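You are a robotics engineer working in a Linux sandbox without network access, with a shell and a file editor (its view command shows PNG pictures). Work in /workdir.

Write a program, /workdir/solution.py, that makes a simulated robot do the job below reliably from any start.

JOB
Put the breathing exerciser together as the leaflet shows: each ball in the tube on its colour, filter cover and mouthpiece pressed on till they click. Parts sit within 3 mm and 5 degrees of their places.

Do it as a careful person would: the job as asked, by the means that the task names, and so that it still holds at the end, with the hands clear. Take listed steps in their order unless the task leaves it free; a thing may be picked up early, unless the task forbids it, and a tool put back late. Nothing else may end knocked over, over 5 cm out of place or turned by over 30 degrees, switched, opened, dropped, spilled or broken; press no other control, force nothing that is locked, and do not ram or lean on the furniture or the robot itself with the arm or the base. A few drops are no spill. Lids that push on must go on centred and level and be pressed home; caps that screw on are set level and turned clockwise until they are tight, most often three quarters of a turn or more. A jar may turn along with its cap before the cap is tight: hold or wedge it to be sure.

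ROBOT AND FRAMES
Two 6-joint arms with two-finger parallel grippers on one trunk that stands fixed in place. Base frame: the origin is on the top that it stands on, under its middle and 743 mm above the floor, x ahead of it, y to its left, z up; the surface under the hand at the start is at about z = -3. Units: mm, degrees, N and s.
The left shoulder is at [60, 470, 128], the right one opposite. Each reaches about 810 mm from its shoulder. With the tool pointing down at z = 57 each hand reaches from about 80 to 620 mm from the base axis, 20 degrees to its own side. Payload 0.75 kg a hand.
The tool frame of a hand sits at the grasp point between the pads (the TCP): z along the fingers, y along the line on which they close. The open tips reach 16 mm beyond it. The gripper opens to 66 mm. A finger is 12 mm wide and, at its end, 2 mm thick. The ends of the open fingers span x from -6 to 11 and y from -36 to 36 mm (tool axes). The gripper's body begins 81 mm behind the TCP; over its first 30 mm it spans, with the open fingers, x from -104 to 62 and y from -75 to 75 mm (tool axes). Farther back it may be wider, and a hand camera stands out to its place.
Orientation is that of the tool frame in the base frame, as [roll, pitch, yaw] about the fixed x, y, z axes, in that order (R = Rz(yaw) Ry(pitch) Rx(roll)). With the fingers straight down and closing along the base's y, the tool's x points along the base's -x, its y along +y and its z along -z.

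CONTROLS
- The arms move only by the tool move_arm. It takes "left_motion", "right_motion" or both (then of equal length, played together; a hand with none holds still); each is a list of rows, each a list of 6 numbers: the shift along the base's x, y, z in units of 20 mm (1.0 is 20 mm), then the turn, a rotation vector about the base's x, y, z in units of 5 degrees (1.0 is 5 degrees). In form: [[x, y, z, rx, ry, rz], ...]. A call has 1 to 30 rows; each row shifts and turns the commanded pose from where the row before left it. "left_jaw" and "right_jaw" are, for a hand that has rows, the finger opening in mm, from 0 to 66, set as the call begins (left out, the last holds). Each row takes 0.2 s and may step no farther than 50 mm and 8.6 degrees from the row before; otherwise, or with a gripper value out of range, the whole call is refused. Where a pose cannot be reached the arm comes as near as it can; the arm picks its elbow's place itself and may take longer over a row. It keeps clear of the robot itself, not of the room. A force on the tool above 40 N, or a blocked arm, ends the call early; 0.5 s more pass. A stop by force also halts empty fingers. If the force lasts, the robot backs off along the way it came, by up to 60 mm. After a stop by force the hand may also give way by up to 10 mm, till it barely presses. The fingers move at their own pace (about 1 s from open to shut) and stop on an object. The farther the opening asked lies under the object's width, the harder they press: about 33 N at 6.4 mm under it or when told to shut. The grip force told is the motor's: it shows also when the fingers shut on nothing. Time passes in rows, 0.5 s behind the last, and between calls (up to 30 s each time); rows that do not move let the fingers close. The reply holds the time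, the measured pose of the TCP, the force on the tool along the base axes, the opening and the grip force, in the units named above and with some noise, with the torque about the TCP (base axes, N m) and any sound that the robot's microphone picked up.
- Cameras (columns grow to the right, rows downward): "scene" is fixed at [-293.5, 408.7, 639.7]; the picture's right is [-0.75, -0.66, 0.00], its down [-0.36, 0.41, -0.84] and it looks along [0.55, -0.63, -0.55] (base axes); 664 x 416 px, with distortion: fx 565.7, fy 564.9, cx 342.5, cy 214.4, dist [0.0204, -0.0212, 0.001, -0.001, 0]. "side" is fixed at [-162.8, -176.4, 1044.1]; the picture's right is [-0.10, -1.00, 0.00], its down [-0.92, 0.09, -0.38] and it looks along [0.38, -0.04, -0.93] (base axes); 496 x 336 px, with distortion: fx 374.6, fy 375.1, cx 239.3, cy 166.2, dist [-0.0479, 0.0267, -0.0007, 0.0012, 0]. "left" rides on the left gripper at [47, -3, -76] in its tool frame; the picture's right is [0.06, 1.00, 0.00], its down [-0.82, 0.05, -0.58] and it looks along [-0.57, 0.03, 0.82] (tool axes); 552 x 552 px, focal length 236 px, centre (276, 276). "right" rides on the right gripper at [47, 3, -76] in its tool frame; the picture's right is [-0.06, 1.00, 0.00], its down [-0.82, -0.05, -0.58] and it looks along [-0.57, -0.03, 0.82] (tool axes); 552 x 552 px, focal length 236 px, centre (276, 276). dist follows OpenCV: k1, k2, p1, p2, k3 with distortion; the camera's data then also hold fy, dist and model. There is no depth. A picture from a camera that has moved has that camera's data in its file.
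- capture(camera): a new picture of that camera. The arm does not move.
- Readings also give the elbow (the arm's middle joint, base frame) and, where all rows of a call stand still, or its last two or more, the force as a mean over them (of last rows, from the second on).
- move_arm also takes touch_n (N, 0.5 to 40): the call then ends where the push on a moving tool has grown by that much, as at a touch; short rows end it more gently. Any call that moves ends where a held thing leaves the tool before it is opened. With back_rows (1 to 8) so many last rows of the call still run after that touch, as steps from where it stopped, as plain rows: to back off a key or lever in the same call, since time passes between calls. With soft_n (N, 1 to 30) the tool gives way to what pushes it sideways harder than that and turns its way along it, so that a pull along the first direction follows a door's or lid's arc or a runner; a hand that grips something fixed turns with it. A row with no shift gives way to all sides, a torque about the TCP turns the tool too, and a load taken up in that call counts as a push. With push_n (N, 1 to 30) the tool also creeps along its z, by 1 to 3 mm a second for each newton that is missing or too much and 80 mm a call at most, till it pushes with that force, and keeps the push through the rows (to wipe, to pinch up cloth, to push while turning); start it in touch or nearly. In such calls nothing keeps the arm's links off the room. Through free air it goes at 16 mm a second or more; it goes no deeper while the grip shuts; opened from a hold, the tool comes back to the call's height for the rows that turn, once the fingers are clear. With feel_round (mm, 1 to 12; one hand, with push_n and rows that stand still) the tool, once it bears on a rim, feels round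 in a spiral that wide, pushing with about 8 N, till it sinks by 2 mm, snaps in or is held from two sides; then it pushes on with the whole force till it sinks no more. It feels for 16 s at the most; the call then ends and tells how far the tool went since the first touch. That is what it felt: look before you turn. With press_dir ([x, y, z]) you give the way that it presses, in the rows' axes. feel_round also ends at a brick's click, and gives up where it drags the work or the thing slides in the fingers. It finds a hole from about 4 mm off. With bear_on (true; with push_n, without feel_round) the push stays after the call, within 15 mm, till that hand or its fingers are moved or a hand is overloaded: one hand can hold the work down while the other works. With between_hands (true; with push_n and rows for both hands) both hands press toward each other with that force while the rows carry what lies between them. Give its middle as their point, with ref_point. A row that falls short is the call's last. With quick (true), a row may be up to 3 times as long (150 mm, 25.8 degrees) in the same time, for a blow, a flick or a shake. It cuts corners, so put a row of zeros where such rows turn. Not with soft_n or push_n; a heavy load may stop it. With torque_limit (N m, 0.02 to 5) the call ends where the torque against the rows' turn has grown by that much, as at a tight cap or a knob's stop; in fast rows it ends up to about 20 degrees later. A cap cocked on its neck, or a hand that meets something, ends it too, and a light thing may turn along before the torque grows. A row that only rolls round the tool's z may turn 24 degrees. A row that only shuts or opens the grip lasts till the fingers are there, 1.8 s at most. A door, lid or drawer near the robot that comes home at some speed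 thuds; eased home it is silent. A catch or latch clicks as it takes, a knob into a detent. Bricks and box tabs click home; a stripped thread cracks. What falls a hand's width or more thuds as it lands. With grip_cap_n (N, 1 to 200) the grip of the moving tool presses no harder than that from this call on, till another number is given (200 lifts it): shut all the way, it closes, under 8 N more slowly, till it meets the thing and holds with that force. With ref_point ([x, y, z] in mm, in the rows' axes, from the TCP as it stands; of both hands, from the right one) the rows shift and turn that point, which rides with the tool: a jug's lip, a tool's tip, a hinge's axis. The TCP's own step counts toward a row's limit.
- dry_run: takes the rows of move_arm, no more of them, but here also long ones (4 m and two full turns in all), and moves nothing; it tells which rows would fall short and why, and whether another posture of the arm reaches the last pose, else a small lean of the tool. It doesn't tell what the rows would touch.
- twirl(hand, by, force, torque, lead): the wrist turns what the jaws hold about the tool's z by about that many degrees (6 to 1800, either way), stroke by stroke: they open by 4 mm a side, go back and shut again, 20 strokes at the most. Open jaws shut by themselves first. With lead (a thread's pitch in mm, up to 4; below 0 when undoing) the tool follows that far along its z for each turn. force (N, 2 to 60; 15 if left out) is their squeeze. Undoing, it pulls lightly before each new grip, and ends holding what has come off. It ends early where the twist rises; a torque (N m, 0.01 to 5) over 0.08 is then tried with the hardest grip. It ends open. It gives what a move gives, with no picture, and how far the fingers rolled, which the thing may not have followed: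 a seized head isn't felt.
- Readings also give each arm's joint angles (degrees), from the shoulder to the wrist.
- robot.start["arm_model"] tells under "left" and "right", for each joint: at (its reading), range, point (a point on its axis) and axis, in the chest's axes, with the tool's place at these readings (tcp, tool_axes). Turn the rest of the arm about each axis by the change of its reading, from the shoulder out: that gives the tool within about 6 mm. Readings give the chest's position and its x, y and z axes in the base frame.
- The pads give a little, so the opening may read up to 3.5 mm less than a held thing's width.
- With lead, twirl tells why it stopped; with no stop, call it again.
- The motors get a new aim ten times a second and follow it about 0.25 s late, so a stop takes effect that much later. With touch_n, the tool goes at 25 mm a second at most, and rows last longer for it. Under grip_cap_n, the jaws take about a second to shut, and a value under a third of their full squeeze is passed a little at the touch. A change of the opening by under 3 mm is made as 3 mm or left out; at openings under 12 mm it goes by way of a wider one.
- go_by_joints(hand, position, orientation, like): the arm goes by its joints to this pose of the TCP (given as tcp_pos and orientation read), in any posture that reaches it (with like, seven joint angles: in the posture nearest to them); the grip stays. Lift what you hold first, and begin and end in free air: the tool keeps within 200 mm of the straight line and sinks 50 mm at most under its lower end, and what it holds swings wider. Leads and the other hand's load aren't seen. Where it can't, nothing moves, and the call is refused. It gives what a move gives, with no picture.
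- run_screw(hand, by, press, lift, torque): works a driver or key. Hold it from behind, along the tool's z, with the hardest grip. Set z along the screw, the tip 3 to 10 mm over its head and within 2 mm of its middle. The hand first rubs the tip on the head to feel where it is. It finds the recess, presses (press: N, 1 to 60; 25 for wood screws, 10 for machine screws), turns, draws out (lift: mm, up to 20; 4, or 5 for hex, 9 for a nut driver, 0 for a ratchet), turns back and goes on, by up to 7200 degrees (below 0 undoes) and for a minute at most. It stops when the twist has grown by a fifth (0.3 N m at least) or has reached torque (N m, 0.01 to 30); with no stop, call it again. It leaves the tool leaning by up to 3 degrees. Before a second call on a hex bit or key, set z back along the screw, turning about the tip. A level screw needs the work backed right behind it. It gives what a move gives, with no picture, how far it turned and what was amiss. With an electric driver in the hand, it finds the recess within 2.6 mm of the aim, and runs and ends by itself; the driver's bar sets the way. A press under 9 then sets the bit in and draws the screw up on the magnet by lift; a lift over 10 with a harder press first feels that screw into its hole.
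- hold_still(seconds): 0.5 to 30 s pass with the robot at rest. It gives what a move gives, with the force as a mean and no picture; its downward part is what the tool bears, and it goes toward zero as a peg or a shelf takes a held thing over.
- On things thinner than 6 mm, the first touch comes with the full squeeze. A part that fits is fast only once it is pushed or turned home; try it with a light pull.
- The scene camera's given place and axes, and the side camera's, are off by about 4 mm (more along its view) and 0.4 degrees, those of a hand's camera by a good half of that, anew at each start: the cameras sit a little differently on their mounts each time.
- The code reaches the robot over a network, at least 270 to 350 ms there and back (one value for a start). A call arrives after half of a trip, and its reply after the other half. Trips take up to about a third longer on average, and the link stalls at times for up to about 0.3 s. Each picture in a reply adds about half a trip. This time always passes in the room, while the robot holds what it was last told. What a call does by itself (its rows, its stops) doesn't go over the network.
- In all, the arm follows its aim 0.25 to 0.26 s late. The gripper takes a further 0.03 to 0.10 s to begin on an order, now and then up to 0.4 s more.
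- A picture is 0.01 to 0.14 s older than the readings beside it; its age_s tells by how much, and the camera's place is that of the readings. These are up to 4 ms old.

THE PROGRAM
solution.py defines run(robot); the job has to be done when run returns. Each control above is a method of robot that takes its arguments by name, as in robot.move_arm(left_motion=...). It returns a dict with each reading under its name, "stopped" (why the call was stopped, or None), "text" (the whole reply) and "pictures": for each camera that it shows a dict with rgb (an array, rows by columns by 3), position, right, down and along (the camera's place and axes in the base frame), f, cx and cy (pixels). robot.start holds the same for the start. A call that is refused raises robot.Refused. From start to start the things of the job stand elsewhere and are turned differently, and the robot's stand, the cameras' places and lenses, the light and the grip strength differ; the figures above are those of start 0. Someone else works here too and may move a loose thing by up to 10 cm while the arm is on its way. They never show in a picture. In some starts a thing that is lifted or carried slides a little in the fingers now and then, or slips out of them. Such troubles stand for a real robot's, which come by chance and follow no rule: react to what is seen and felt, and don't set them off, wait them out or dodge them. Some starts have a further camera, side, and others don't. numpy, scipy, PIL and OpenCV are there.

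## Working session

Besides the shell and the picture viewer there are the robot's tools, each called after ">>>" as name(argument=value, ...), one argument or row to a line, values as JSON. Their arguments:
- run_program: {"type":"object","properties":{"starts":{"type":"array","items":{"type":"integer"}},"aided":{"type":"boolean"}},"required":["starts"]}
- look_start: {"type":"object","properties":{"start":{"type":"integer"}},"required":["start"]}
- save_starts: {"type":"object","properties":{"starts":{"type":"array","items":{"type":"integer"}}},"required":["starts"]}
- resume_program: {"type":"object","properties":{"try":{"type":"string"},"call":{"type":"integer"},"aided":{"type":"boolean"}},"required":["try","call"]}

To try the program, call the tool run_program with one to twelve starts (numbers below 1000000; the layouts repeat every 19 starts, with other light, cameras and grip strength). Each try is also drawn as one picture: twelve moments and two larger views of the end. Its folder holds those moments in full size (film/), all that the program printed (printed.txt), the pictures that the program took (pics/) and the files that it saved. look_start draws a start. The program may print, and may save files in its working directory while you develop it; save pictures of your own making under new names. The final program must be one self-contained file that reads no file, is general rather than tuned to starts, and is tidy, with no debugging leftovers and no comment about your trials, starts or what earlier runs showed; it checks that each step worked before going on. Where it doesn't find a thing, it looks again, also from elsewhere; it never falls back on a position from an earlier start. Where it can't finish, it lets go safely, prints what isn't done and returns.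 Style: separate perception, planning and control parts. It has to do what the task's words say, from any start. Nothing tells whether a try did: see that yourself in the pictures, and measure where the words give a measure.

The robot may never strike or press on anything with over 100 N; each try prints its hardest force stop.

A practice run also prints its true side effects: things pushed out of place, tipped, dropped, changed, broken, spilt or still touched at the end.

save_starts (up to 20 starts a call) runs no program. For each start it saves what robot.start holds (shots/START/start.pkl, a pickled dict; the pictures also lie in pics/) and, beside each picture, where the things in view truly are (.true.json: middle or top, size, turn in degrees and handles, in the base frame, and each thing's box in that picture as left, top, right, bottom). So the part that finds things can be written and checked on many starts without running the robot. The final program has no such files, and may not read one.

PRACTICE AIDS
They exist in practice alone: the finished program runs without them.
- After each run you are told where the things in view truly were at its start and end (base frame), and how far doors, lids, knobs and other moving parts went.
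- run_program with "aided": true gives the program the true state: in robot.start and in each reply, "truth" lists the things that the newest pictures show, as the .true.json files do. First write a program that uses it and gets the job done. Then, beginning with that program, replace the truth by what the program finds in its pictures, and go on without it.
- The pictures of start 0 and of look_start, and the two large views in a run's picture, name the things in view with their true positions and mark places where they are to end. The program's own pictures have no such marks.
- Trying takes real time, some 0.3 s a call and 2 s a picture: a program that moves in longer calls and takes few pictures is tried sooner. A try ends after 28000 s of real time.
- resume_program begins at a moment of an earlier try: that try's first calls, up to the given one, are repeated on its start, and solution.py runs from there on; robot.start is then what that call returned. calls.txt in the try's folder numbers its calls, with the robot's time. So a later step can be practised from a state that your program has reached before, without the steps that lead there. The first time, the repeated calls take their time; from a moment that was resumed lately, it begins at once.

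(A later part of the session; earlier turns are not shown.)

```bash
cd /workdir && wc -l src/* && cat build.sh && cat src/a_geometry.py src/b_arm_model.py src/c_shapes.py
```

```text
   91 src/a_geometry.py
   82 src/b_arm_model.py
  254 src/c_shapes.py
   97 src/d_views.py
  169 src/e_calibration.py
  113 src/f_fitting.py
  193 src/g_search.py
  139 src/h_world.py
  405 src/i_planning.py
  224 src/j_control.py
  331 src/k_job.py
 2098 total
#!/bin/bash
cd /workdir; cat src/*.py > solution.py; [ "$1" = final ] || cat exp/dev.py >> solution.py; python -m py_compile solution.py && wc -l solution.py
"""Puts the breathing exerciser together.

Sections: geometry, arm model, shapes, perception, planning, control and the job itself.
Lengths are in mm and angles in radians; a pose is a 4 x 4 matrix in the base frame.
"""
import itertools
from contextlib import suppress
from dataclasses import dataclass, replace
from functools import cache, cached_property

import cv2
import numpy as np
from scipy import ndimage, sparse
from scipy.optimize import nnls
from scipy.sparse.csgraph import connected_components, dijkstra
from scipy.spatial.transform import Rotation

# ======================================================================================
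# Geometry
# ======================================================================================

DEG = np.pi / 180
X, Y, Z = range(3)
UP = np.array([0.0, 0.0, 1.0])


def norm(v):
    return np.linalg.norm(v, axis=-1)


def unit(v):
    return v / (norm(v)[..., None] + 1e-12)


def make_pose(rotation=np.eye(3), position=np.zeros(3)):
    rotation, position = np.asarray(rotation), np.asarray(position)
    pose = np.zeros(np.broadcast_shapes(rotation.shape[:-2], position.shape[:-1]) + (4, 4))
    pose[..., :3, :3], pose[..., :3, 3], pose[..., 3, 3] = rotation, position, 1
    return pose


def shift(x=0.0, y=0.0, z=0.0):
    return make_pose(position=np.stack(np.broadcast_arrays(x, y, z), -1))


def turn(axis, angle):
    i, j = (axis + 1) % 3, (axis + 2) % 3
    pose = np.tile(np.eye(4), np.shape(angle) + (1, 1))
    pose[..., i, i] = pose[..., j, j] = np.cos(angle)
    pose[..., j, i], pose[..., i, j] = np.sin(angle), -np.sin(angle)
    return pose


def inverse(pose):
    back = np.swapaxes(pose[..., :3, :3], -1, -2)
    return make_pose(back, -(back @ pose[..., :3, 3:])[..., 0])


def apply(pose, points):
    """Points (n, 3) under one pose, or under each of a stack of poses."""
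    return points @ np.swapaxes(pose[..., :3, :3], -1, -2) + pose[..., None, :3, 3]


def nudge(pose, step):
    """The pose shifted by step[:3] and turned about its origin by the vector step[3:]."""
    step = np.asarray(step, float)
    spin = Rotation.from_rotvec(step[..., 3:]).as_matrix()
    return make_pose(spin @ pose[..., :3, :3], pose[..., :3, 3] + step[..., :3])


def step_between(start, end):
    """The step for which nudge(start, step) is end."""
    spin = Rotation.from_matrix(end[..., :3, :3] @ np.swapaxes(start[..., :3, :3], -1, -2))
    return np.concatenate([end[..., :3, 3] - start[..., :3, 3], spin.as_rotvec()], -1)


def swing(start, end):
    """The shortest turn, as a vector, that takes one direction to another."""
    axis = np.cross(start, end)
    return unit(axis) * np.arctan2(norm(axis), start @ end)


def cross_matrix(v):
    return np.cross(np.eye(3), v[..., None, :])


def grid(*axes):
    """All combinations of the values, one to a row."""
    return np.stack(np.meshgrid(*axes, indexing="ij"), -1).reshape(-1, len(axes)).astype(float)


# ======================================================================================
# Arm model
# ======================================================================================

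HANDS = ("left", "right")
SHOULDER = {"left": np.array([60.0, 470.0, 128.0]), "right": np.array([60.0, -470.0, 128.0])}
JOINT_AXES = (Z, Y, Y, Z, Y, Z)
UPPER_ARM, ELBOW_OFFSET, FOREARM, HAND_LENGTH = 300.0, 60.0, 300.0, 199.7
LINKS = shift([0, ELBOW_OFFSET, 0, 0, 0, 0], 0, [0, UPPER_ARM, FOREARM, 0, 0, HAND_LENGTH])
# The part of each joint's range that keeps off its stops and off singular postures.
JOINT_LOW, JOINT_HIGH = DEG * np.array([[-150, -70, 33, -160, 16, -165],
                                        [150, 66, 168, 160, 120, 165]])


def nominal_joints(hand, tool):
    """Joint angles of the ideal arm for tool poses; NaN where they are out of reach."""
    wrist = tool[..., :3, 3] - HAND_LENGTH * tool[..., :3, Z] - SHOULDER[hand]
    upper, kink = np.hypot(UPPER_ARM, ELBOW_OFFSET), np.arctan2(ELBOW_OFFSET, UPPER_ARM)
    cosine = (norm(wrist) ** 2 - upper ** 2 - FOREARM ** 2) / (2 * upper * FOREARM)
    bend = np.arccos(np.where(abs(cosine) < 1.02, cosine.clip(-1, 1), np.nan))
    waist = np.arctan2(wrist[..., Y], wrist[..., X])
    lean = (np.arctan2(norm(wrist[..., :2]), wrist[..., Z])
            - np.arctan2(FOREARM * np.sin(bend), upper + FOREARM * np.cos(bend)))
    rest = turn(Y, -lean - bend) @ turn(Z, -waist) @ tool
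    return np.stack([waist, lean - kink, bend + kink,
                     np.arctan2(rest[..., Y, Z], rest[..., X, Z]),
                     np.arccos(np.clip(rest[..., Z, Z], -1, 1)),
                     np.arctan2(rest[..., Z, Y], -rest[..., Z, X])], -1)


def joint_margin(joints):
    """How far the joints are from leaving their ranges; below zero outside them."""
    return np.nan_to_num(np.minimum(joints - JOINT_LOW, JOINT_HIGH - joints).min(-1), nan=-1.0)


class ArmModel:
    """Where an arm truly is for given joint readings.

    errors holds a small shift and turn ahead of each joint and, last, of the camera's mount.
    """

    def __init__(self, hand, mount=np.eye(4)):
        self.hand, self.nominal_mount = hand, mount
        self.errors = np.zeros((7, 6))

    @property
    def mount(self):
        return nudge(self.nominal_mount, self.errors[6])

    def move_by(self, move):
        shoulder = make_pose(position=SHOULDER[self.hand])
        self.errors[0] = step_between(shoulder, move @ nudge(shoulder, self.errors[0]))

    def frames(self, joints):
        """The frame of each joint, ahead of its turn, and last that of the tool."""
        pose, frames = make_pose(position=SHOULDER[self.hand]), []
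        for k, error in enumerate(nudge(np.eye(4), self.errors[:6])):
            frames.append(pose @ error)
            pose = frames[-1] @ turn(JOINT_AXES[k], joints[..., k]) @ LINKS[k]
        return np.stack(np.broadcast_arrays(*frames, pose), -3)

    def tool(self, joints):
        return self.frames(joints)[..., 6, :, :]

    def camera(self, joints):
        return self.tool(joints) @ self.mount

    def joints(self, tool):
        """The joint readings at which the tool has the given poses."""
        wanted = joints = nominal_joints(self.hand, tool)
        for _ in range(4):
            error = wanted - nominal_joints(self.hand, self.tool(joints))
            joints = joints + (error + np.pi) % (2 * np.pi) - np.pi
        return joints

    def jacobian(self, joints, point):
        """Shift of a point that rides on the tool, and the tool's turn, for each joint."""
        frames = self.frames(joints)[:6]
        axes = frames[range(6), :3, JOINT_AXES]
        return np.hstack([np.cross(axes, point - frames[:, :3, 3]), axes]).T


# ======================================================================================
# Shapes
# ======================================================================================

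@dataclass(eq=False)
class Solid:
    """A profile of (r, z) corners, anticlockwise, swept round a point or round a rectangle."""

    colour: str
    profile: list
    centre: tuple = (0, 0)
    core: tuple = (0, 0)

    def __post_init__(self):
        self.profile = np.array(self.profile, float)
        self.radius, self.top = self.profile.max(0)
        self.bottom = self.profile[:, 1].min()

    def sweep(self, pitch):
        """Places on the core, each with the outward headings before and after it."""
        steps = max(2, round(self.radius * np.pi / 2 / pitch))
        corners = np.array([(1, 1), (-1, 1), (-1, -1), (1, -1)]) * self.core
        stations = []
        for k, (corner, following) in enumerate(zip(corners, np.roll(corners, -1, 0))):
            headings = (k + np.linspace(0, 1, steps + 1)) * np.pi / 2
            stations += [(*corner, a, b) for a, b in zip(headings, headings[1:])]
            stations += [(*place, headings[-1], headings[-1])
                         for place in spaced(corner, following, pitch)]
        return np.array(stations)

    def edges(self, pitch):
        """Points on the edges between facets, each with both facets' normals: (n, 3, 3)."""
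        stations = self.sweep(pitch)
        origin = np.c_[stations[:, :2] + self.centre, np.zeros(len(stations))]
        before, after = stations[:, 2:].T
        middle = (before + after) / 2

        def around(heading, r, z):
            return np.c_[r * np.cos(heading), r * np.sin(heading), np.full(len(heading), z)]

        sides = np.roll(self.profile, -1, 0) - self.profile
        normals = unit(sides[:, ::-1] * [1, -1])
        edges = []
        for k, corner in enumerate(self.profile):
            if corner[0] > 0:
                edges.append(np.stack([origin + around(middle, *corner),
                                       around(middle, *normals[k - 1]),
                                       around(middle, *normals[k])], 1))
            if normals[k][0] > 0:
                for place in spaced(corner, corner + sides[k], pitch):
                    edges.append(np.stack([origin + around(middle, *place),
                                           around(before, *normals[k]),
                                           around(after, *normals[k])], 1)[after > before])
        return np.vstack(edges)

    def outward(self, points):
        """How far points lie outside the core, seen from above."""
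        beyond = abs(points[..., :2] - self.centre) - self.core
        a, b = beyond[..., 0], beyond[..., 1]
        return np.hypot(np.maximum(a, 0), np.maximum(b, 0)) + np.minimum(np.maximum(a, b), 0)

    def distance(self, points):
        """Signed distance to the solid with its profile filled out to a rectangle."""
        a = self.outward(points) - self.radius
        b = np.maximum(points[..., Z] - self.top, self.bottom - points[..., Z])
        return np.hypot(np.maximum(a, 0), np.maximum(b, 0)) + np.minimum(np.maximum(a, b), 0)

    def contains(self, points):
        near = self.distance(points) < 0
        r, z = np.maximum(self.outward(points[near]), 1e-3), points[near][:, Z]
        inside = np.zeros(r.shape, bool)
        for (r0, z0), (r1, z1) in zip(self.profile, np.roll(self.profile, -1, 0)):
            if z0 != z1:
                inside ^= ((z0 > z) != (z1 > z)) & (r < r0 + (z - z0) * (r1 - r0) / (z1 - z0))
        near[near] = inside
        return near


def spaced(start, end, pitch):
    """The middles of the pieces, each about pitch long, into which a line divides."""
    count = round(norm(end - start) / pitch)
    return start + (end - start) * (np.arange(count)[:, None] + 0.5) / max(count, 1)


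def ring(colour, inner, outer, bottom, top, bevels=(0, 0, 0, 0), **where):
    """A tube, or with inner 0 a rod or a slab. Bevels go anticlockwise from the outer foot."""
    a, b, c, d = bevels
    corners = [(outer - a, bottom), (outer, bottom + a), (outer, top - b), (outer - b, top),
               (inner + c, top), (inner, top - c), (inner, bottom + d), (inner + d, bottom)]
    return Solid(colour, list(dict.fromkeys(corners)), **where)


def slab(colour, length, width, bottom, top, rounding):
    """A box with rounded edges."""
    arc = [(0, 0)] + [(1 + rounding * np.sin(a), rounding * (1 - np.cos(a)))
                      for a in np.linspace(0, np.pi / 2, 5)]
    return Solid(colour, [(r, bottom + z) for r, z in arc] + [(r, top - z) for r, z in arc[::-1]],
                 core=(length / 2 - rounding - 1, width / 2 - rounding - 1))


@dataclass(eq=False)
class Shape:
    """A kind of thing. Its origin is the middle of its foot and z is up, as it is assembled.

    tilts lists the angles (degrees about x) at which it can rest on a table.
    """

    name: str
    solids: list
    tilts: tuple = (0,)
    pitch: float = 1.5

    @cached_property
    def edges(self):
        return np.vstack([solid.edges(self.pitch) for solid in self.solids])

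    @cached_property
    def edge_colours(self):
        return [solid.colour for solid in self.solids for _ in solid.edges(self.pitch)]

    @cached_property
    def height(self):
        return max(solid.top for solid in self.solids)

    @cached_property
    def half_size(self):
        return abs(self.edges[:, 0] - UP * self.height / 2).max(0)

    @property
    def colour(self):
        return self.solids[0].colour

    @property
    def is_round(self):
        return not any(self.solids[0].core)

    @cached_property
    def rests(self):
        return [self.grounded(turn(X, tilt * DEG)) for tilt in self.tilts]

    def grounded(self, attitude):
        """Its pose on the table in an attitude, with its middle over the origin."""
        pose = attitude @ shift(z=-self.height / 2)
        return shift(z=-apply(pose, self.edges[:, 0])[:, Z].min()) @ pose

    def distance(self, points):
        return np.min([solid.distance(points) for solid in self.solids], 0)

    def contains(self, points):
        return np.any([solid.contains(points) for solid in self.solids], 0)


@dataclass(eq=False)
class Thing:
    shape: Shape
    pose: np.ndarray

    @property
    def middle(self):
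        return self.pose[:3, 3] + self.pose[:3, Z] * self.shape.height / 2

    @property
    def rest(self):
        """The nearest of the attitudes in which its shape can rest."""
        return max(self.shape.rests, key=lambda rest: -abs(np.arccos(0.999 * rest[Z, Z])
                                                           - np.arccos(0.999 * self.pose[Z, Z])))

    @property
    def lowest(self):
        return apply(self.pose, self.shape.edges[:, 0])[:, Z].min()

    def distance(self, points):
        return self.shape.distance(apply(inverse(self.pose), points))


PLATE, COLLAR_DEPTH, COVER_SHOULDER, BOARD_PLATE = 12.0, 10.0, 28.0, 8.0
TUBE_SOCKETS = {"red": (-75.0, 8.0), "yellow": (-30.0, 8.0), "green": (15.0, 8.0)}
FILTER_SOCKET = (78.0, 8.0)

BASE = Shape("base",
             [slab("blue", 220, 90, 0, PLATE, 3)]
             + [ring(colour, 14.4, 18, PLATE, 26, centre=at) for colour, at in TUBE_SOCKETS.items()]
             + [ring("white", 12.5, 16, PLATE, 23.7, centre=FILTER_SOCKET)], pitch=2.5)
TUBE = Shape("tube", [ring("clear", 11.5, 13.7, 0, 100)], tilts=(0, 90), pitch=2.0)
BALLS = {colour: Shape(colour + " ball",
                       [Solid(colour, [(10 * np.sin(a).round(6), 10 - 10 * np.cos(a))
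                                       for a in np.linspace(0, np.pi, 17)])], pitch=2.0)
         for colour in TUBE_SOCKETS}
BRIDGE = Shape("bridge",
               [slab("blue", 132, 38, COLLAR_DEPTH, 22, 3)]
               + [ring("blue", 14.5, 18, 0, COLLAR_DEPTH, centre=(x, 0)) for x in (-45, 0, 45)],
               tilts=(0, 90, 180), pitch=2.0)
FILTER = Shape("filter", [ring("dark", 0, 11.8, 0, 24)], tilts=(0, 90))
COVER = Shape("filter cover",
              [Solid("white", [(20, 0), (20, 26.75), (18.75, COVER_SHOULDER), (5, COVER_SHOULDER),
                               (5, 25), (16.5, 25), (16.5, 0)]),
               ring("white", 4.8, 7.8, COVER_SHOULDER, 44, (0, 0.9, 0, 0))], tilts=(0, 90, 126))
MOUTHPIECE = Shape("mouthpiece", [ring("purple", 8, 14.5, 0, 6, (0, 0, 0, 1.4)),
                                  ring("purple", 8.3, 11.9, 6, 50)], tilts=(93, 0, 180))

BOARD = Shape("drying board",
              [slab("white", 200, 130, 0, BOARD_PLATE, 2.5)]
              + [ring("white", 0, 8, BOARD_PLATE, 22, centre=(x, 32)) for x in (-60, 0, 60)]
              + [ring("white", 5, 8, BOARD_PLATE, 11, centre=(x, -30)) for x in (-60, 0, 60)],
              pitch=3.0)
POT = Shape("pot", [ring("clay", 0, 55, 0, 90)], pitch=5.0)
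PLANT = Shape("plant", [ring("green", 0, 100, 0, 260)], pitch=20.0)
LEAFLET_LEAN = 30 * DEG
LEAFLET = Shape("leaflet", [ring("white", 0, 1, 0, 1, core=(209, 149))], pitch=6.0)
STAND = Shape("leaflet's stand", [ring("white", 0, 1, -240, 1, core=(209, 153))], pitch=40.0)
# An arm's foot, with the berth that the robot gives it.
PEDESTAL = Shape("pedestal", [ring("dark", 0, 1, 0, 12, core=(160, 109), centre=(-50, 0)),
                              ring("dark", 0, 117, 0, 93), ring("dark", 0, 80, 0, 195)], pitch=40.0)
MAST = Shape("mast", [ring("dark", 0, 60, 0, 110), ring("dark", 0, 45, 0, 800)], pitch=40.0)


@dataclass(eq=False)
class Seat:
    """A part's place on the base.

    The part engages over the last depth mm, and is let go drop mm above its place. One that
    has to click on has a ledge for the fingertips to press on, that high above its foot.
    """

    name: str
    shape: Shape
    place: tuple
    depth: float
    drop: float = 0.0
    ledge: float = 0.0


# The leaflet's steps, in their order; within a step the order is free.
STEPS = [
    [Seat(f"tube on {colour}", TUBE, (*at, PLATE), 14) for colour, at in TUBE_SOCKETS.items()],
    [Seat(f"{colour} ball", BALLS[colour], (*at, PLATE), 0, drop=98)
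     for colour, at in TUBE_SOCKETS.items()],
    [Seat("bridge", BRIDGE, (*TUBE_SOCKETS["yellow"], PLATE + TUBE.height - COLLAR_DEPTH),
          COLLAR_DEPTH)],
    [Seat("filter", FILTER, (*FILTER_SOCKET, PLATE), 14)],
    [Seat("filter cover", COVER, (*FILTER_SOCKET, PLATE), 24, ledge=COVER_SHOULDER)],
    [Seat("mouthpiece", MOUTHPIECE, (*FILTER_SOCKET, PLATE + COVER_SHOULDER), 16, ledge=6)],
]


@cache
def assembly(seats):
    """The shape of the base together with the parts in the given seats."""
    return Shape("exerciser", BASE.solids + [
        Solid(solid.colour, solid.profile + [0, seat.place[Z]],
              np.add(solid.centre, seat.place[:2]), solid.core)
        for seat in seats if not seat.drop for solid in seat.shape.solids], pitch=BASE.pitch)
```

```bash
cd /workdir && cat src/h_world.py src/i_planning.py
```

```text
class World:
    """What is known of the table. Once it is levelled, the table's top is at z = 0."""

    def __init__(self):
        self.fixtures = ([Thing(MAST, np.eye(4))]
                         + [Thing(PEDESTAL, shift(*SHOULDER[hand][:2])) for hand in HANDS])
        self.loose = []
        self.seated = []
        self.carried = None

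    def of_shape(self, shape):
        return [thing for thing in self.loose if thing.shape is shape]

    @property
    def base(self):
        return self.of_shape(BASE)[0]

    def in_seat(self, seat, raised=0.0):
        return Thing(seat.shape, self.base.pose @ shift(*seat.place) @ shift(z=raised))

    def things(self, but=None):
        assembled = [self.in_seat(seat) for seat in self.seated if self.of_shape(BASE)]
        return self.fixtures + assembled + [thing for thing in self.loose if thing is not but]

    def find_fixtures(self, views, points):
        stand = find_leaflet(points, views)
        self.fixtures += [stand] if stand else []
        for pot in ColourMap(views).candidates(POT, POT.rests[0], self.fixtures, 1):
            self.fixtures.append(Thing(PLANT, pot.pose))

    def open_seats(self, shape):
        """The empty seats for a shape, if its turn has come and a part would show in them."""
        due = next((step for step in STEPS if not set(step) <= set(self.seated)), [])
        return [seat for seat in due if seat.shape is shape and seat not in self.seated
                and not seat.drop and self.of_shape(BASE)]

    def find_missing(self, views, slack, askew):
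        colours = ColourMap(views)
        for shape, count in INVENTORY.items():
            count -= len(self.of_shape(shape)) + sum(seat.shape is shape for seat in self.seated)
            count -= shape is self.carried
            if count > 0:
                guessed = [*guesses(shape, colours, self.things(), count),
                           *map(self.in_seat, self.open_seats(shape))]
                self.loose += search(guessed, views, self.things(), count, slack, askew)

    def track(self, thing, views, reach):
        """Updates a thing from new views. Tells if it is there, or None if they don't show it."""
        others = self.things(but=thing)
        views = best_views(thing, views, others, 5)
        if not views or colour_share(thing, views, others) is None:
            return None
        if thing.shape is BASE:
            whole = Thing(assembly(tuple(self.seated)), thing.pose)
            apart = [other for other in self.fixtures + self.loose if other is not thing]
            fitted, support = fit(whole, views, [8, 8, 1, 0.2, 0.2, 8], reach, apart)
            rating = support * (colour_share(Thing(BASE, fitted.pose), views, others) or 0)
        else:
            slack = 0.15 if thing.shape is TUBE and len(views) == 1 else 1
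            fitted, rating = fit_resting(thing, views, others, reach, slack)
        if rating < 0.7 * LEAST_RATING[thing.shape]:
            return False
        thing.pose = fitted.pose
        return True

    def seen_at(self, seat, views):
        """The part of a filled seat as the views show it at or near its place, or None."""
        home = self.in_seat(seat)
        others = [other for other in self.things() if norm(other.middle - home.middle) > 12]
        views = best_views(home, views, others, 4)
        seen, support = fit(home, views, [2, 2, 4, 3, 3, 1], 5, others)
        if support > 0.4 and (seat.shape is TUBE or (colour_share(seen, views, others) or 0) > 0.4):
            return seen
        return None

    def sits_home(self, seat, views):
        seen = self.seen_at(seat, views)
        return seen is not None and coincide(seen, self.in_seat(seat))

    def refresh(self, views):
        """Follows what has moved and finds what was lost, be it askew or in its seat."""
        self.loose = [thing for thing in self.loose if self.track(thing, views, 6) is not False]
        self.find_missing(views, slack=1.5, askew=True)
        for part in list(self.loose):
            for seat in self.open_seats(part.shape):
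                if not seat.ledge and coincide(part, self.in_seat(seat)):
                    self.loose.remove(part)
                    self.seated.append(seat)

    def level(self):
        """Moves everything so that the things' feet lie at z = 0, and returns that move."""
        places = np.array([[*thing.middle[:2], 1] for thing in self.loose]).reshape(-1, 3)
        heights = np.array([thing.lowest - ground_under(thing, self.things(but=thing))
                            if thing.shape.is_round else thing.pose[Z, 3] for thing in self.loose])
        weights = np.ones(len(heights))
        for _ in range(8):
            plane = np.linalg.solve((places.T * weights) @ places + np.diag([5e3, 5e3, 1e-2]),
                                    (places.T * weights) @ heights)
            weights = 1 / (1 + (places @ plane - heights) ** 2)
        move = nudge(np.eye(4), [0, 0, -plane[2], -plane[1], plane[0], 0])
        for thing in self.loose + self.fixtures[3:]:
            thing.pose = move @ thing.pose
        for thing in self.loose:
            thing.pose = steadied(thing, ground_under(thing, self.things(but=thing)))
        return move


def coincide(thing, other):
    return (norm(thing.middle - other.middle) < 4
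            and abs(thing.pose[:3, Z] @ other.pose[:3, Z]) > np.cos(7 * DEG))


def steadied(thing, ground):
    """The pose nearest to a thing's in which it rests on level ground of the given height."""
    rest, about = thing.rest, make_pose(position=thing.middle)
    rise = ground + Thing(thing.shape, rest).middle[Z] - thing.middle[Z]
    step = np.r_[rise * UP, swing(thing.pose[:3, :3] @ rest[Z, :3], UP)]
    return nudge(about, step) @ inverse(about) @ thing.pose


def part_in_fingers(held, view, others):
    """A held part's pose in the tool frame as the view shows it. The view learns what it hides."""
    tool = view.model.tool(view.joints)
    expected = Thing(held.shape, tool @ held.pose)
    pads = tool @ shift(PAD_X, 0, TIP_Z - held.hold.lead)
    near, near_support = fit(expected, [view], [2, 0.3, 2, 1, 3, 1], 4, others, pads)
    far, far_support = fit(expected, [view], [6, 0.3, 6, 1, 12, 1], 12, others, pads)
    seen = max((0.4, expected), (near_support, near), (far_support - 0.05, far),
               key=lambda pair: pair[0])[1]
    view.blank_out(seen)
    return replace(held, pose=inverse(tool) @ seen.pose)


def shows_ball(ball, view):
    """Whether a view down a tube shows the ball at its foot."""
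    span = np.linspace(-5, 5, 7)
    return np.mean(view.labels_at(ball.middle + grid(span, span, [5])) == LABEL[ball.shape.colour]) > 0.3


# ======================================================================================
# Planning
# ======================================================================================

PAD_X, TIP_Z = 3.7, 16.0
STAND_OFF, LIFT, HOVER = 60.0, 28.0, 20.0
# Cross sections of a finger: z, least and most x, least and most y, and the room it is given.
FINGER_SECTIONS = np.array([(16, -1.4, 8.8, 0, 2, 0.5), (-4, -7.8, 12.7, 1.5, 9.3, 2),
                            (-46, -26, 28, 4, 26, 4), (-78, -22, 25, 5, 27, 5)])
# Spheres (x, y, z, radius) round the rest of the hand.
HAND_BODY = np.vstack([grid((-11, 11), (-58, -29, 0, 29, 58), (-95,), (23,)),
                       [(52, 0, -84, 21), (-55, 0, -116, 34), (-94, 0, -116, 36)],
                       grid((0,), (0,), (-135, -170, -205), (45,))])


@dataclass(eq=False)
class Hold:
    """How a shape is gripped: its width, the pads' heights on it, and the tips' lead on those.

    The heights and the tool's pitches hold for the shape as it rests at tilt degrees.
    """

    shape: Shape
    width: float
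    heights: tuple
    lead: float
    pitches: tuple = tuple(range(-110, 111, 10))
    tilt: int = 0

    @property
    def opening(self):
        return self.width + 15

    @cached_property
    def grasps(self):
        """Tool poses on the shape. Those in one row differ only by a symmetry of the shape."""
        spins = np.arange(0, 360, 15 if self.shape.is_round else 180) * DEG
        height, pitch = grid(self.heights, self.pitches).T[:, :, None]
        poses = (inverse(self.shape.grounded(turn(X, self.tilt * DEG))) @ shift(z=height)
                 @ turn(Z, spins) @ turn(Y, np.pi + pitch * DEG) @ shift(-PAD_X, 0, self.lead - TIP_Z))
        if self.shape in BALLS.values():
            return poses.reshape(1, -1, 4, 4)
        return poses.reshape(-1, 1, 4, 4) if self.tilt == 90 else poses


HOLDS = {hold.shape: hold for hold in (
    Hold(TUBE, 28, (85, 65, 45), 8), Hold(BRIDGE, 38, (18,), 6), Hold(FILTER, 24, (20.5,), 4),
    Hold(COVER, 40, (19,), 8), Hold(MOUTHPIECE, 24, (25, 36), 7),
    *(Hold(ball, 20, (10,), 5) for ball in BALLS.values()))}
# For a bridge on its side or back: the grip, and the lean from which it tips on to its feet.
TIP_OVERS = {90: (Hold(BRIDGE, 22, (32,), 8, (-20, 0, 20), tilt=90), turn(X, 42 * DEG)),
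             180: (Hold(BRIDGE, 38, (11,), 4, (-40, -45, -50), tilt=180), turn(Y, 78 * DEG))}


@dataclass(eq=False)
class Held(Thing):
    """A part between the fingers. Its pose is in the tool frame."""

    hold: Hold


def hand_spheres(gap, held=None):
    """Spheres (x, y, z, radius) in the tool frame that stand for the hand and what it holds."""
    spheres = [HAND_BODY]
    for z in (16, 10, 3, -5, -14, -24, -35, -46, -60, -76):
        x0, x1, y0, y1, room = (np.interp(-z, -FINGER_SECTIONS[:, 0], column)
                                for column in FINGER_SECTIONS[:, 1:].T)
        across = np.outer((-1, 1), gap / 2 + np.array([y0, y1])).ravel()
        spheres.append(grid(np.linspace(x0, x1, 2 + int((x1 - x0) / 18)), across, [z], [room]))
    if held:
        points = np.vstack([solid.edges(12)[:, 0] for solid in held.shape.solids])
        spheres.append(np.c_[apply(held.pose, points), np.ones(len(points))])
    return np.vstack(spheres)


def clearances(model, joints, spheres, things):
    """For each set of joints, the arm's room (up to 40 mm) to the table and to each thing."""
    frames = model.frames(joints)
    elbow, wrist = frames[:, 2, None, :3, 3], frames[:, 3, None, :3, 3]
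    forearm = elbow + (wrist - elbow) * np.linspace(0, 0.85, 6)[:, None]
    points = np.concatenate([apply(frames[:, 6], spheres[:, :3]), forearm], 1)
    radii = np.broadcast_to(np.r_[spheres[:, 3], np.full(6, 52.0)], points.shape[:2])
    rooms = np.full((len(joints), 1 + len(things)), 40.0)
    rooms[:, 0] = np.minimum((points[..., Z] - radii).min(1), 40)
    for k, thing in enumerate(things):
        away = points - thing.middle
        near = np.einsum("nmi,nmi->nm", away, away) < (norm(thing.shape.half_size) + 40 + radii) ** 2
        np.minimum.at(rooms[:, k + 1], near.nonzero()[0], thing.distance(points[near]) - radii[near])
    return rooms


def stay_costs(model, tools, rise, spheres, things):
    """How awkward it is to work at each tool pose, to back off from it and to rise from it."""
    stack = np.stack([tools, tools @ shift(z=-15), tools @ shift(z=-STAND_OFF),
                      shift(z=rise / 2) @ tools, shift(z=rise) @ tools], 1)
    tilt = np.arccos(np.clip(-tools[:, Z, Z], -1, 1))
    joints = nominal_joints(model.hand, stack)
    good = ((joint_margin(joints).min(1) > -4 * DEG) & (tilt < 85 * DEG)).nonzero()[0]
    costs = np.full(len(tools), np.inf)
    if len(good):
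        joints = model.joints(stack[good])
        margin = joint_margin(joints).min(1) / DEG
        fine = (margin > 0) & (np.ptp(joints, axis=1).max(1) < 45 * DEG)
        good, joints, margin = good[fine], joints[fine], margin[fine]
        rooms = clearances(model, joints.reshape(-1, 6), spheres, things)
        rooms = rooms.reshape(len(good), stack.shape[1], 1 + len(things)).min(1)
        crowding = np.where(rooms > 0, 4 / (1 + abs(rooms)) - 4 / 41, np.inf).sum(1)
        twist = joints[:, 0, 3] ** 2 + joints[:, 0, 5] ** 2
        costs[good] = crowding + 4 / (3 + margin) + (tilt[good] / (60 * DEG)) ** 2 + 0.04 * twist
    return costs


def best_grasps(model, hold, thing, rise, things, rows=slice(None)):
    """For each row of grasps on a thing, the least cost and the tool pose that has it."""
    tools = thing.pose @ hold.grasps
    costs = np.full(tools.shape[:2], np.inf)
    costs[rows] = stay_costs(model, tools[rows].reshape(-1, 4, 4), rise,
                             hand_spheres(hold.opening), things).reshape(-1, tools.shape[1])
    return costs.min(1), tools[range(len(tools)), costs.argmin(1)]


@dataclass(eq=False)
class Transfer:
    """One hand takes the part at the tool pose pick and sets it on the target from place."""

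    cost: float
    hand: str
    grasp_row: int
    part: Thing
    pick: np.ndarray
    held: Held
    target: Thing
    place: np.ndarray


def cheapest(transfers):
    return min((transfer for transfer in transfers if transfer and np.isfinite(transfer.cost)),
               key=lambda transfer: transfer.cost, default=None)


def sight_costs(model, hold):
    """For each row of grasps, how badly the camera sees where the held part's foot is going."""
    shape, held = hold.shape, inverse(hold.grasps[:, 0])
    mouth = apply(inverse(model.mount) @ held, -HOVER * UP[None])[:, 0]
    out_of_sight = (abs(mouth[:, Y]) > 1.1 * mouth[:, Z]) & (shape not in BALLS.values())
    return 5.0 * out_of_sight + 7.0 * (shape is TUBE) * (held[:, Z, Z] > -np.cos(45 * DEG))


def plan_transfer(models, part, targets, rise, things, hold=None):
    """The best way to carry a part to each of the targets, or None where there is none."""
    shape, hold, options = part.shape, hold or HOLDS[part.shape], [[] for _ in targets]
    ends = [np.eye(4), shift(z=shape.height) @ turn(X, np.pi)][:1 + (shape in (TUBE, FILTER))]
    for model, end in itertools.product(models.values(), ends):
        source = Thing(shape, part.pose @ end)
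        if source.pose[Z, Z] < -0.9 and len(ends) > 1:
            continue
        pick_costs, picks = best_grasps(model, hold, source, LIFT, things)
        for target, transfers in zip(targets, options):
            costs, places = best_grasps(model, hold, target, rise, things, np.isfinite(pick_costs))
            costs += pick_costs + 0.3 * np.arange(len(costs)) / len(costs)
            costs += sight_costs(model, hold) * (target.lowest > BOARD_PLATE)
            k = costs.argmin()
            held = Held(shape, inverse(picks[k]) @ source.pose, hold)
            transfers.append(Transfer(costs[k], model.hand, k, part, picks[k], held, target, places[k]))
    return [cheapest(transfers) for transfers in options]


def redirect(model, transfer, targets, rise, things):
    """A transfer that has begun, led on to the best of other targets; None if it can't be."""
    options, row = [], transfer.grasp_row
    for target in targets:
        costs, places = best_grasps(model, transfer.held.hold, target, rise, things, [row])
        options.append(replace(transfer, cost=costs[row], target=target, place=places[row]))
    return cheapest(options)


def free_spots(near, things, count):
    """Places on the table, well apart, that have room round them and lie near a point."""
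    spots = grid(np.arange(90, 420, 20), np.arange(-400, 341, 20), [10])
    room = np.min([thing.distance(spots) for thing in things], 0)
    chosen = []
    for k in np.argsort(norm(spots - near) - 4 * np.minimum(room, 70)):
        if room[k] > 35 and len(chosen) < count and all(norm(spots[k] - s) > 70 for s in chosen):
            chosen.append(spots[k])
    return [shift(*spot[:2]) for spot in chosen]


def resting_places(shape, spots, rests, things):
    """The shape at each of the spots, in each attitude and at several turns, where it has room."""
    places = []
    for spot, rest in itertools.product(spots, rests):
        span = 360 if rest[Z, Z] < 0.9 else 1 if shape.is_round else 180
        places += [Thing(shape, spot @ turn(Z, yaw * DEG) @ rest) for yaw in range(0, span, 60)]
    return [place for place in places if has_room(place, things)]


def has_room(thing, others):
    points = apply(thing.pose, thing.shape.edges[::20, 0])
    return min(other.distance(points).min() for other in others) > 15


def plan_stopover(models, part, target, rise, things):
    """The best first leg of a transfer by way of the table, for a new hand or a new grip."""
    spots = (free_spots(np.array([220.0, 0, 0]), things, 4) + free_spots(part.middle, things, 2))
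    stops = resting_places(part.shape, spots, [np.eye(4)], things)
    firsts = [leg for leg in plan_transfer(models, part, stops, LIFT, things) if leg]
    if not firsts:
        stops = resting_places(part.shape, spots[::2], part.shape.rests[:2], things)
        firsts = [leg for leg in plan_transfer(models, part, stops, LIFT, things) if leg]
    for leg in firsts:
        leg.cost += 100 * (1 - leg.target.pose[Z, Z])
    firsts = sorted(firsts, key=lambda leg: leg.cost)[:8]
    for leg in firsts:
        second = plan_transfer(models, leg.target, [target], rise, things)[0]
        leg.cost += second.cost if second else 50 + norm(leg.target.middle - target.middle)
    return cheapest(firsts)


def plan_tip_over(models, bridge, things):
    """A transfer at whose end an overturned bridge tips on to its feet."""
    hold, lean = TIP_OVERS[180 if bridge.pose[Z, Z] < -0.7 else 90]
    spots = free_spots(bridge.middle, things, 4) + free_spots(np.array([300.0, -200, 0]), things, 4)
    stops = [stop for stop in resting_places(BRIDGE, spots, [BRIDGE.grounded(lean)], things)
             if has_room(tipped(stop), things)]
    return cheapest(plan_transfer(models, bridge, stops, LIFT, things, hold))


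def tipped(thing):
    """A leaning thing, once it has tipped upright about its lowest edge."""
    edges = apply(thing.pose, thing.shape.edges[:, 0])
    hinge = make_pose(position=edges[edges[:, Z].argmin()])
    fall = np.r_[0, 0, 0, swing(thing.pose[:3, Z], UP)]
    return Thing(thing.shape, nudge(hinge, fall) @ inverse(hinge) @ thing.pose)


def plan_move(models, world, seats):
    """The easiest transfer toward filling one of the seats, and the seat if it ends in one."""
    tasks = [(seat, part, world.in_seat(seat, seat.drop))
             for seat in seats for part in world.of_shape(seat.shape) if world.of_shape(BASE)]
    for _, part, _ in tasks:
        if part.shape is BRIDGE and part.pose[Z, Z] < 0.7:
            return plan_tip_over(models, part, world.things(but=part)), None
    moves = {plan_transfer(models, part, [target], seat.depth + HOVER, world.things(but=part))[0]: seat
             for seat, part, target in tasks}
    for seat, part, target in tasks:
        if not cheapest(moves) or cheapest(moves).cost > 7 and seat is tasks[0][0]:
            moves[plan_stopover(models, part, target, seat.depth + HOVER, world.things(but=part))] = None
    return cheapest(moves), moves.get(cheapest(moves))


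def aligned(tool, held, target):
    """The tool pose, turned as little as can be, at which what it holds lies on the target."""
    carried = tool @ held.pose
    if held.shape in BALLS.values():
        spin = np.zeros(3)
    elif held.shape.is_round:
        axis = target.pose[:3, Z]
        either_end = held.shape in (TUBE, FILTER) and carried[:3, Z] @ axis < 0
        spin = swing(carried[:3, Z], -axis if either_end else axis)
    else:
        spin = min(step_between(carried, target.pose @ turn(Z, np.array([0, np.pi])))[:, 3:], key=norm)
    tool = nudge(tool, np.r_[0, 0, 0, spin])
    return shift(*(target.middle - Thing(held.shape, tool @ held.pose).middle)) @ tool


def off_ground(tool, gap, ground):
    """The tool pose, raised as far as it takes to keep the fingertips clear of the ground."""
    tips = apply(tool, grid((PAD_X - 5, PAD_X + 5), (-gap / 2, gap / 2), [TIP_Z]))
    return shift(z=max(ground + 3 - tips[:, Z].min(), 0)) @ tool


def on_ledge(tool, part):
    """The tool pose, shifted so that the fingertips' lower corners are at the part's foot."""
    corners = apply(tool, np.array([(PAD_X - 5, 0, TIP_Z), (PAD_X + 5, 0, TIP_Z)]))
    pads = apply(tool, np.array([(PAD_X, 0, TIP_Z - 5)]))[0]
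    return shift(*(part.pose[:3, 3] - [*pads[:2], corners[:, Z].min()])) @ tool


def shown_share(model, tool, gap, points, others):
    """The share of the points that the hand's camera would see from a tool pose."""
    camera = tool @ model.mount
    local = apply(inverse(camera), points)
    shown = (abs(local[:, :2]) < 1.05 * local[:, Z:]).all(1) & unhidden(points, camera[:3, 3], others)
    slopes = local[:, :2] / np.maximum(local[:, Z:], 1)
    for outline in finger_outlines(model, gap):
        shown &= [cv2.pointPolygonTest(outline, slope, False) < 0 for slope in slopes]
    return shown.mean()


def within_reach(model, tools, spheres, things, room):
    """Those of the tool poses that the arm reaches with that much room."""
    joints = model.joints(tools)
    good = joint_margin(joints) > 0
    good[good] = clearances(model, joints[good], spheres, things).min(1) > room
    return tools[good]


def base_lookouts(model, gap, held, hover, world):
    """Tool poses from which the base shows past the held part: hover, or one to either side."""
    offsets = (grid(np.arange(-90, 91, 45), np.arange(-125, 126, 25))
               @ [np.cross(hover[:3, Y], UP), hover[:3, Y] * [1, 1, 0]])
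    tools = within_reach(model, make_pose(position=offsets + 0.1 * norm(offsets)[:, None] * UP) @ hover,
                      hand_spheres(gap, held), world.things(), 10)
    points = apply(world.base.pose, grid(np.linspace(-105, 105, 8), (-40, 8, 40), (PLATE,)))

    def worth(tool):
        others = world.things(but=world.base) + [Thing(held.shape, tool @ held.pose)]
        return (min(shown_share(model, tool, gap, points, others), 0.45)
                - 0.0015 * norm(tool[:3, 3] - hover[:3, 3]))

    if worth(hover) > 0.3:
        return [hover]
    sideways = (tools[:, :3, 3] - hover[:3, 3]) @ hover[:3, Y]
    best = [max(side, key=worth) for side in (tools[sideways < -9], tools[sideways > 9]) if len(side)]
    return [tool for tool in best if worth(tool) > 0.05] or [max([hover, *tools], key=worth)]


def bore_lookout(model, tool, gap, ball, things):
    """A tool pose like the given one from which the camera looks straight down on a ball."""
    pitch, yaw, height = grid(np.arange(-30, 31, 10) * DEG, np.arange(-180, 180, 45) * DEG,
                              (200, 230, 260)).T
    tools = turn(Z, yaw) @ tool @ turn(Y, pitch)
    eyes = ball.middle + height[:, None] * UP
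    tools = make_pose(position=eyes - (tools @ model.mount)[:, :3, 3]) @ tools
    return min((other for other in within_reach(model, tools, hand_spheres(gap), things, 12)
                if shown_share(model, other, gap, ball.middle[None], [])),
               key=lambda other: norm(step_between(tool, other)[3:]), default=None)


def lookouts(model, place, spheres, things, count=5):
    """Tool poses, well apart, from which a place and its surroundings show."""
    x, y, z, yaw = grid(np.arange(-240, 241, 80), np.arange(-240, 241, 80), (270, 340, 400),
                        np.arange(0, 360, 45) * DEG).T
    place = place * [1, 1, 0]
    eyes = place + np.c_[x, y, z]
    heading, lean = np.arctan2(-y, -x), np.arctan2(np.hypot(x, y), z)
    tools = (make_pose(position=eyes) @ turn(Z, heading) @ turn(Y, -lean) @ turn(Z, yaw - heading)
             @ turn(Y, np.pi + 8 * DEG) @ shift(*-model.mount[:3, 3]))
    tools = within_reach(model, tools[tools[:, X, 3] > 60], spheres, things, 30)
    joints, chosen = model.joints(tools), []
    strain = 40 * (abs(joints[:, 3]) + abs(joints[:, 5])) + 0.3 * norm(tools[:, :2, 3] - place[:2])
    apart = np.full(len(tools), 200.0)
    for _ in range(min(count, len(tools))):
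        chosen.append(tools[np.argmax(apart - strain)])
        apart = np.minimum(apart, norm(tools[:, :2, 3] - chosen[-1][:2, 3]))
    return chosen


def joint_line(start, end):
    return np.linspace(start, end, 2 + int(abs((end - start) * [1, 1, 1, 0.5, 0.5, 0.3]).max() / DEG))


def ways_out(model, joints):
    """Higher and more drawn-in postures near the given one."""
    offsets = np.vstack([grid((0,), (0,), (20, 50, 90, 130)),
                         grid((-70, 0, 70), (-70, 0, 70), (25, 100, 200)),
                         grid((-150, 0, 150), (-150, 0, 150), (110,))])
    raised = model.joints(make_pose(position=offsets) @ model.tool(joints))
    swung = joints - np.outer((15, 30, 50), [0, DEG, 0, 0, 0, 0])
    ways = np.vstack([raised, swung, np.r_[joints[0], -25 * DEG, 95 * DEG, joints[3:]]])
    return ways[joint_margin(ways) > -3 * DEG]


def plan_path(model, start, goal, spheres, things):
    """Joint positions from start to goal that keep off everything, and the room at each.

    Away from its ends, the path prefers to pass higher than any loose thing reaches.
    """
    def marks(joints):
        return apply(model.tool(joints), np.array([(0, 0, 30), (-100, 0, -110), (0, 0, -200)]))

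    ends = np.array([start, goal])
    end_rooms = clearances(model, ends, spheres, things)[:, None]
    if end_rooms[1].min() < -1:
        return None
    nodes = np.vstack([ways_out(model, start), ways_out(model, goal)])
    nodes = np.vstack([ends, nodes[clearances(model, nodes, spheres, things).min(1) > 6]])
    costs = norm(marks(nodes[:, None]) - marks(nodes[None])).mean(-1) + 30

    @cache
    def leg(i, j):
        line = joint_line(nodes[i], nodes[j])
        rooms, away = clearances(model, line, spheres, things), marks(line) - marks(ends[:, None])
        wanted = (end_rooms - 0.2 * abs(end_rooms) - 2 + 0.1 * norm(away).mean(-1)[..., None]).min(0)
        low = (apply(model.tool(line), spheres[:, :3])[..., Z].min(1)
               < np.minimum(norm(away[:, :, 0, :2]).min(0), TUBE.height + 10))
        strain = low.mean() + np.maximum(np.minimum(wanted, 24) - rooms, 0).max() ** 2 / 50
        return line, rooms.min(1), strain if (rooms > np.minimum(wanted, 5)).all() else 1e6

    factors, checked = np.full(costs.shape, 1.3), np.zeros(costs.shape, bool)
    for _ in range(400):
        totals, next_node = dijkstra((costs * factors).T, indices=1, return_predecessors=True)
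        route = [(0, next_node[0])]
        while route[-1][1] != 1:
            route.append((route[-1][1], next_node[route[-1][1]]))
        if totals[0] > 1e6:
            break
        if all(checked[pair] for pair in route):
            return [np.concatenate([leg(*pair)[k] for pair in route]) for k in (0, 1)]
        for pair in route:
            factors[pair], checked[pair] = 1 + leg(*pair)[2], True
        factors[~checked] += 0.02
    return None
```

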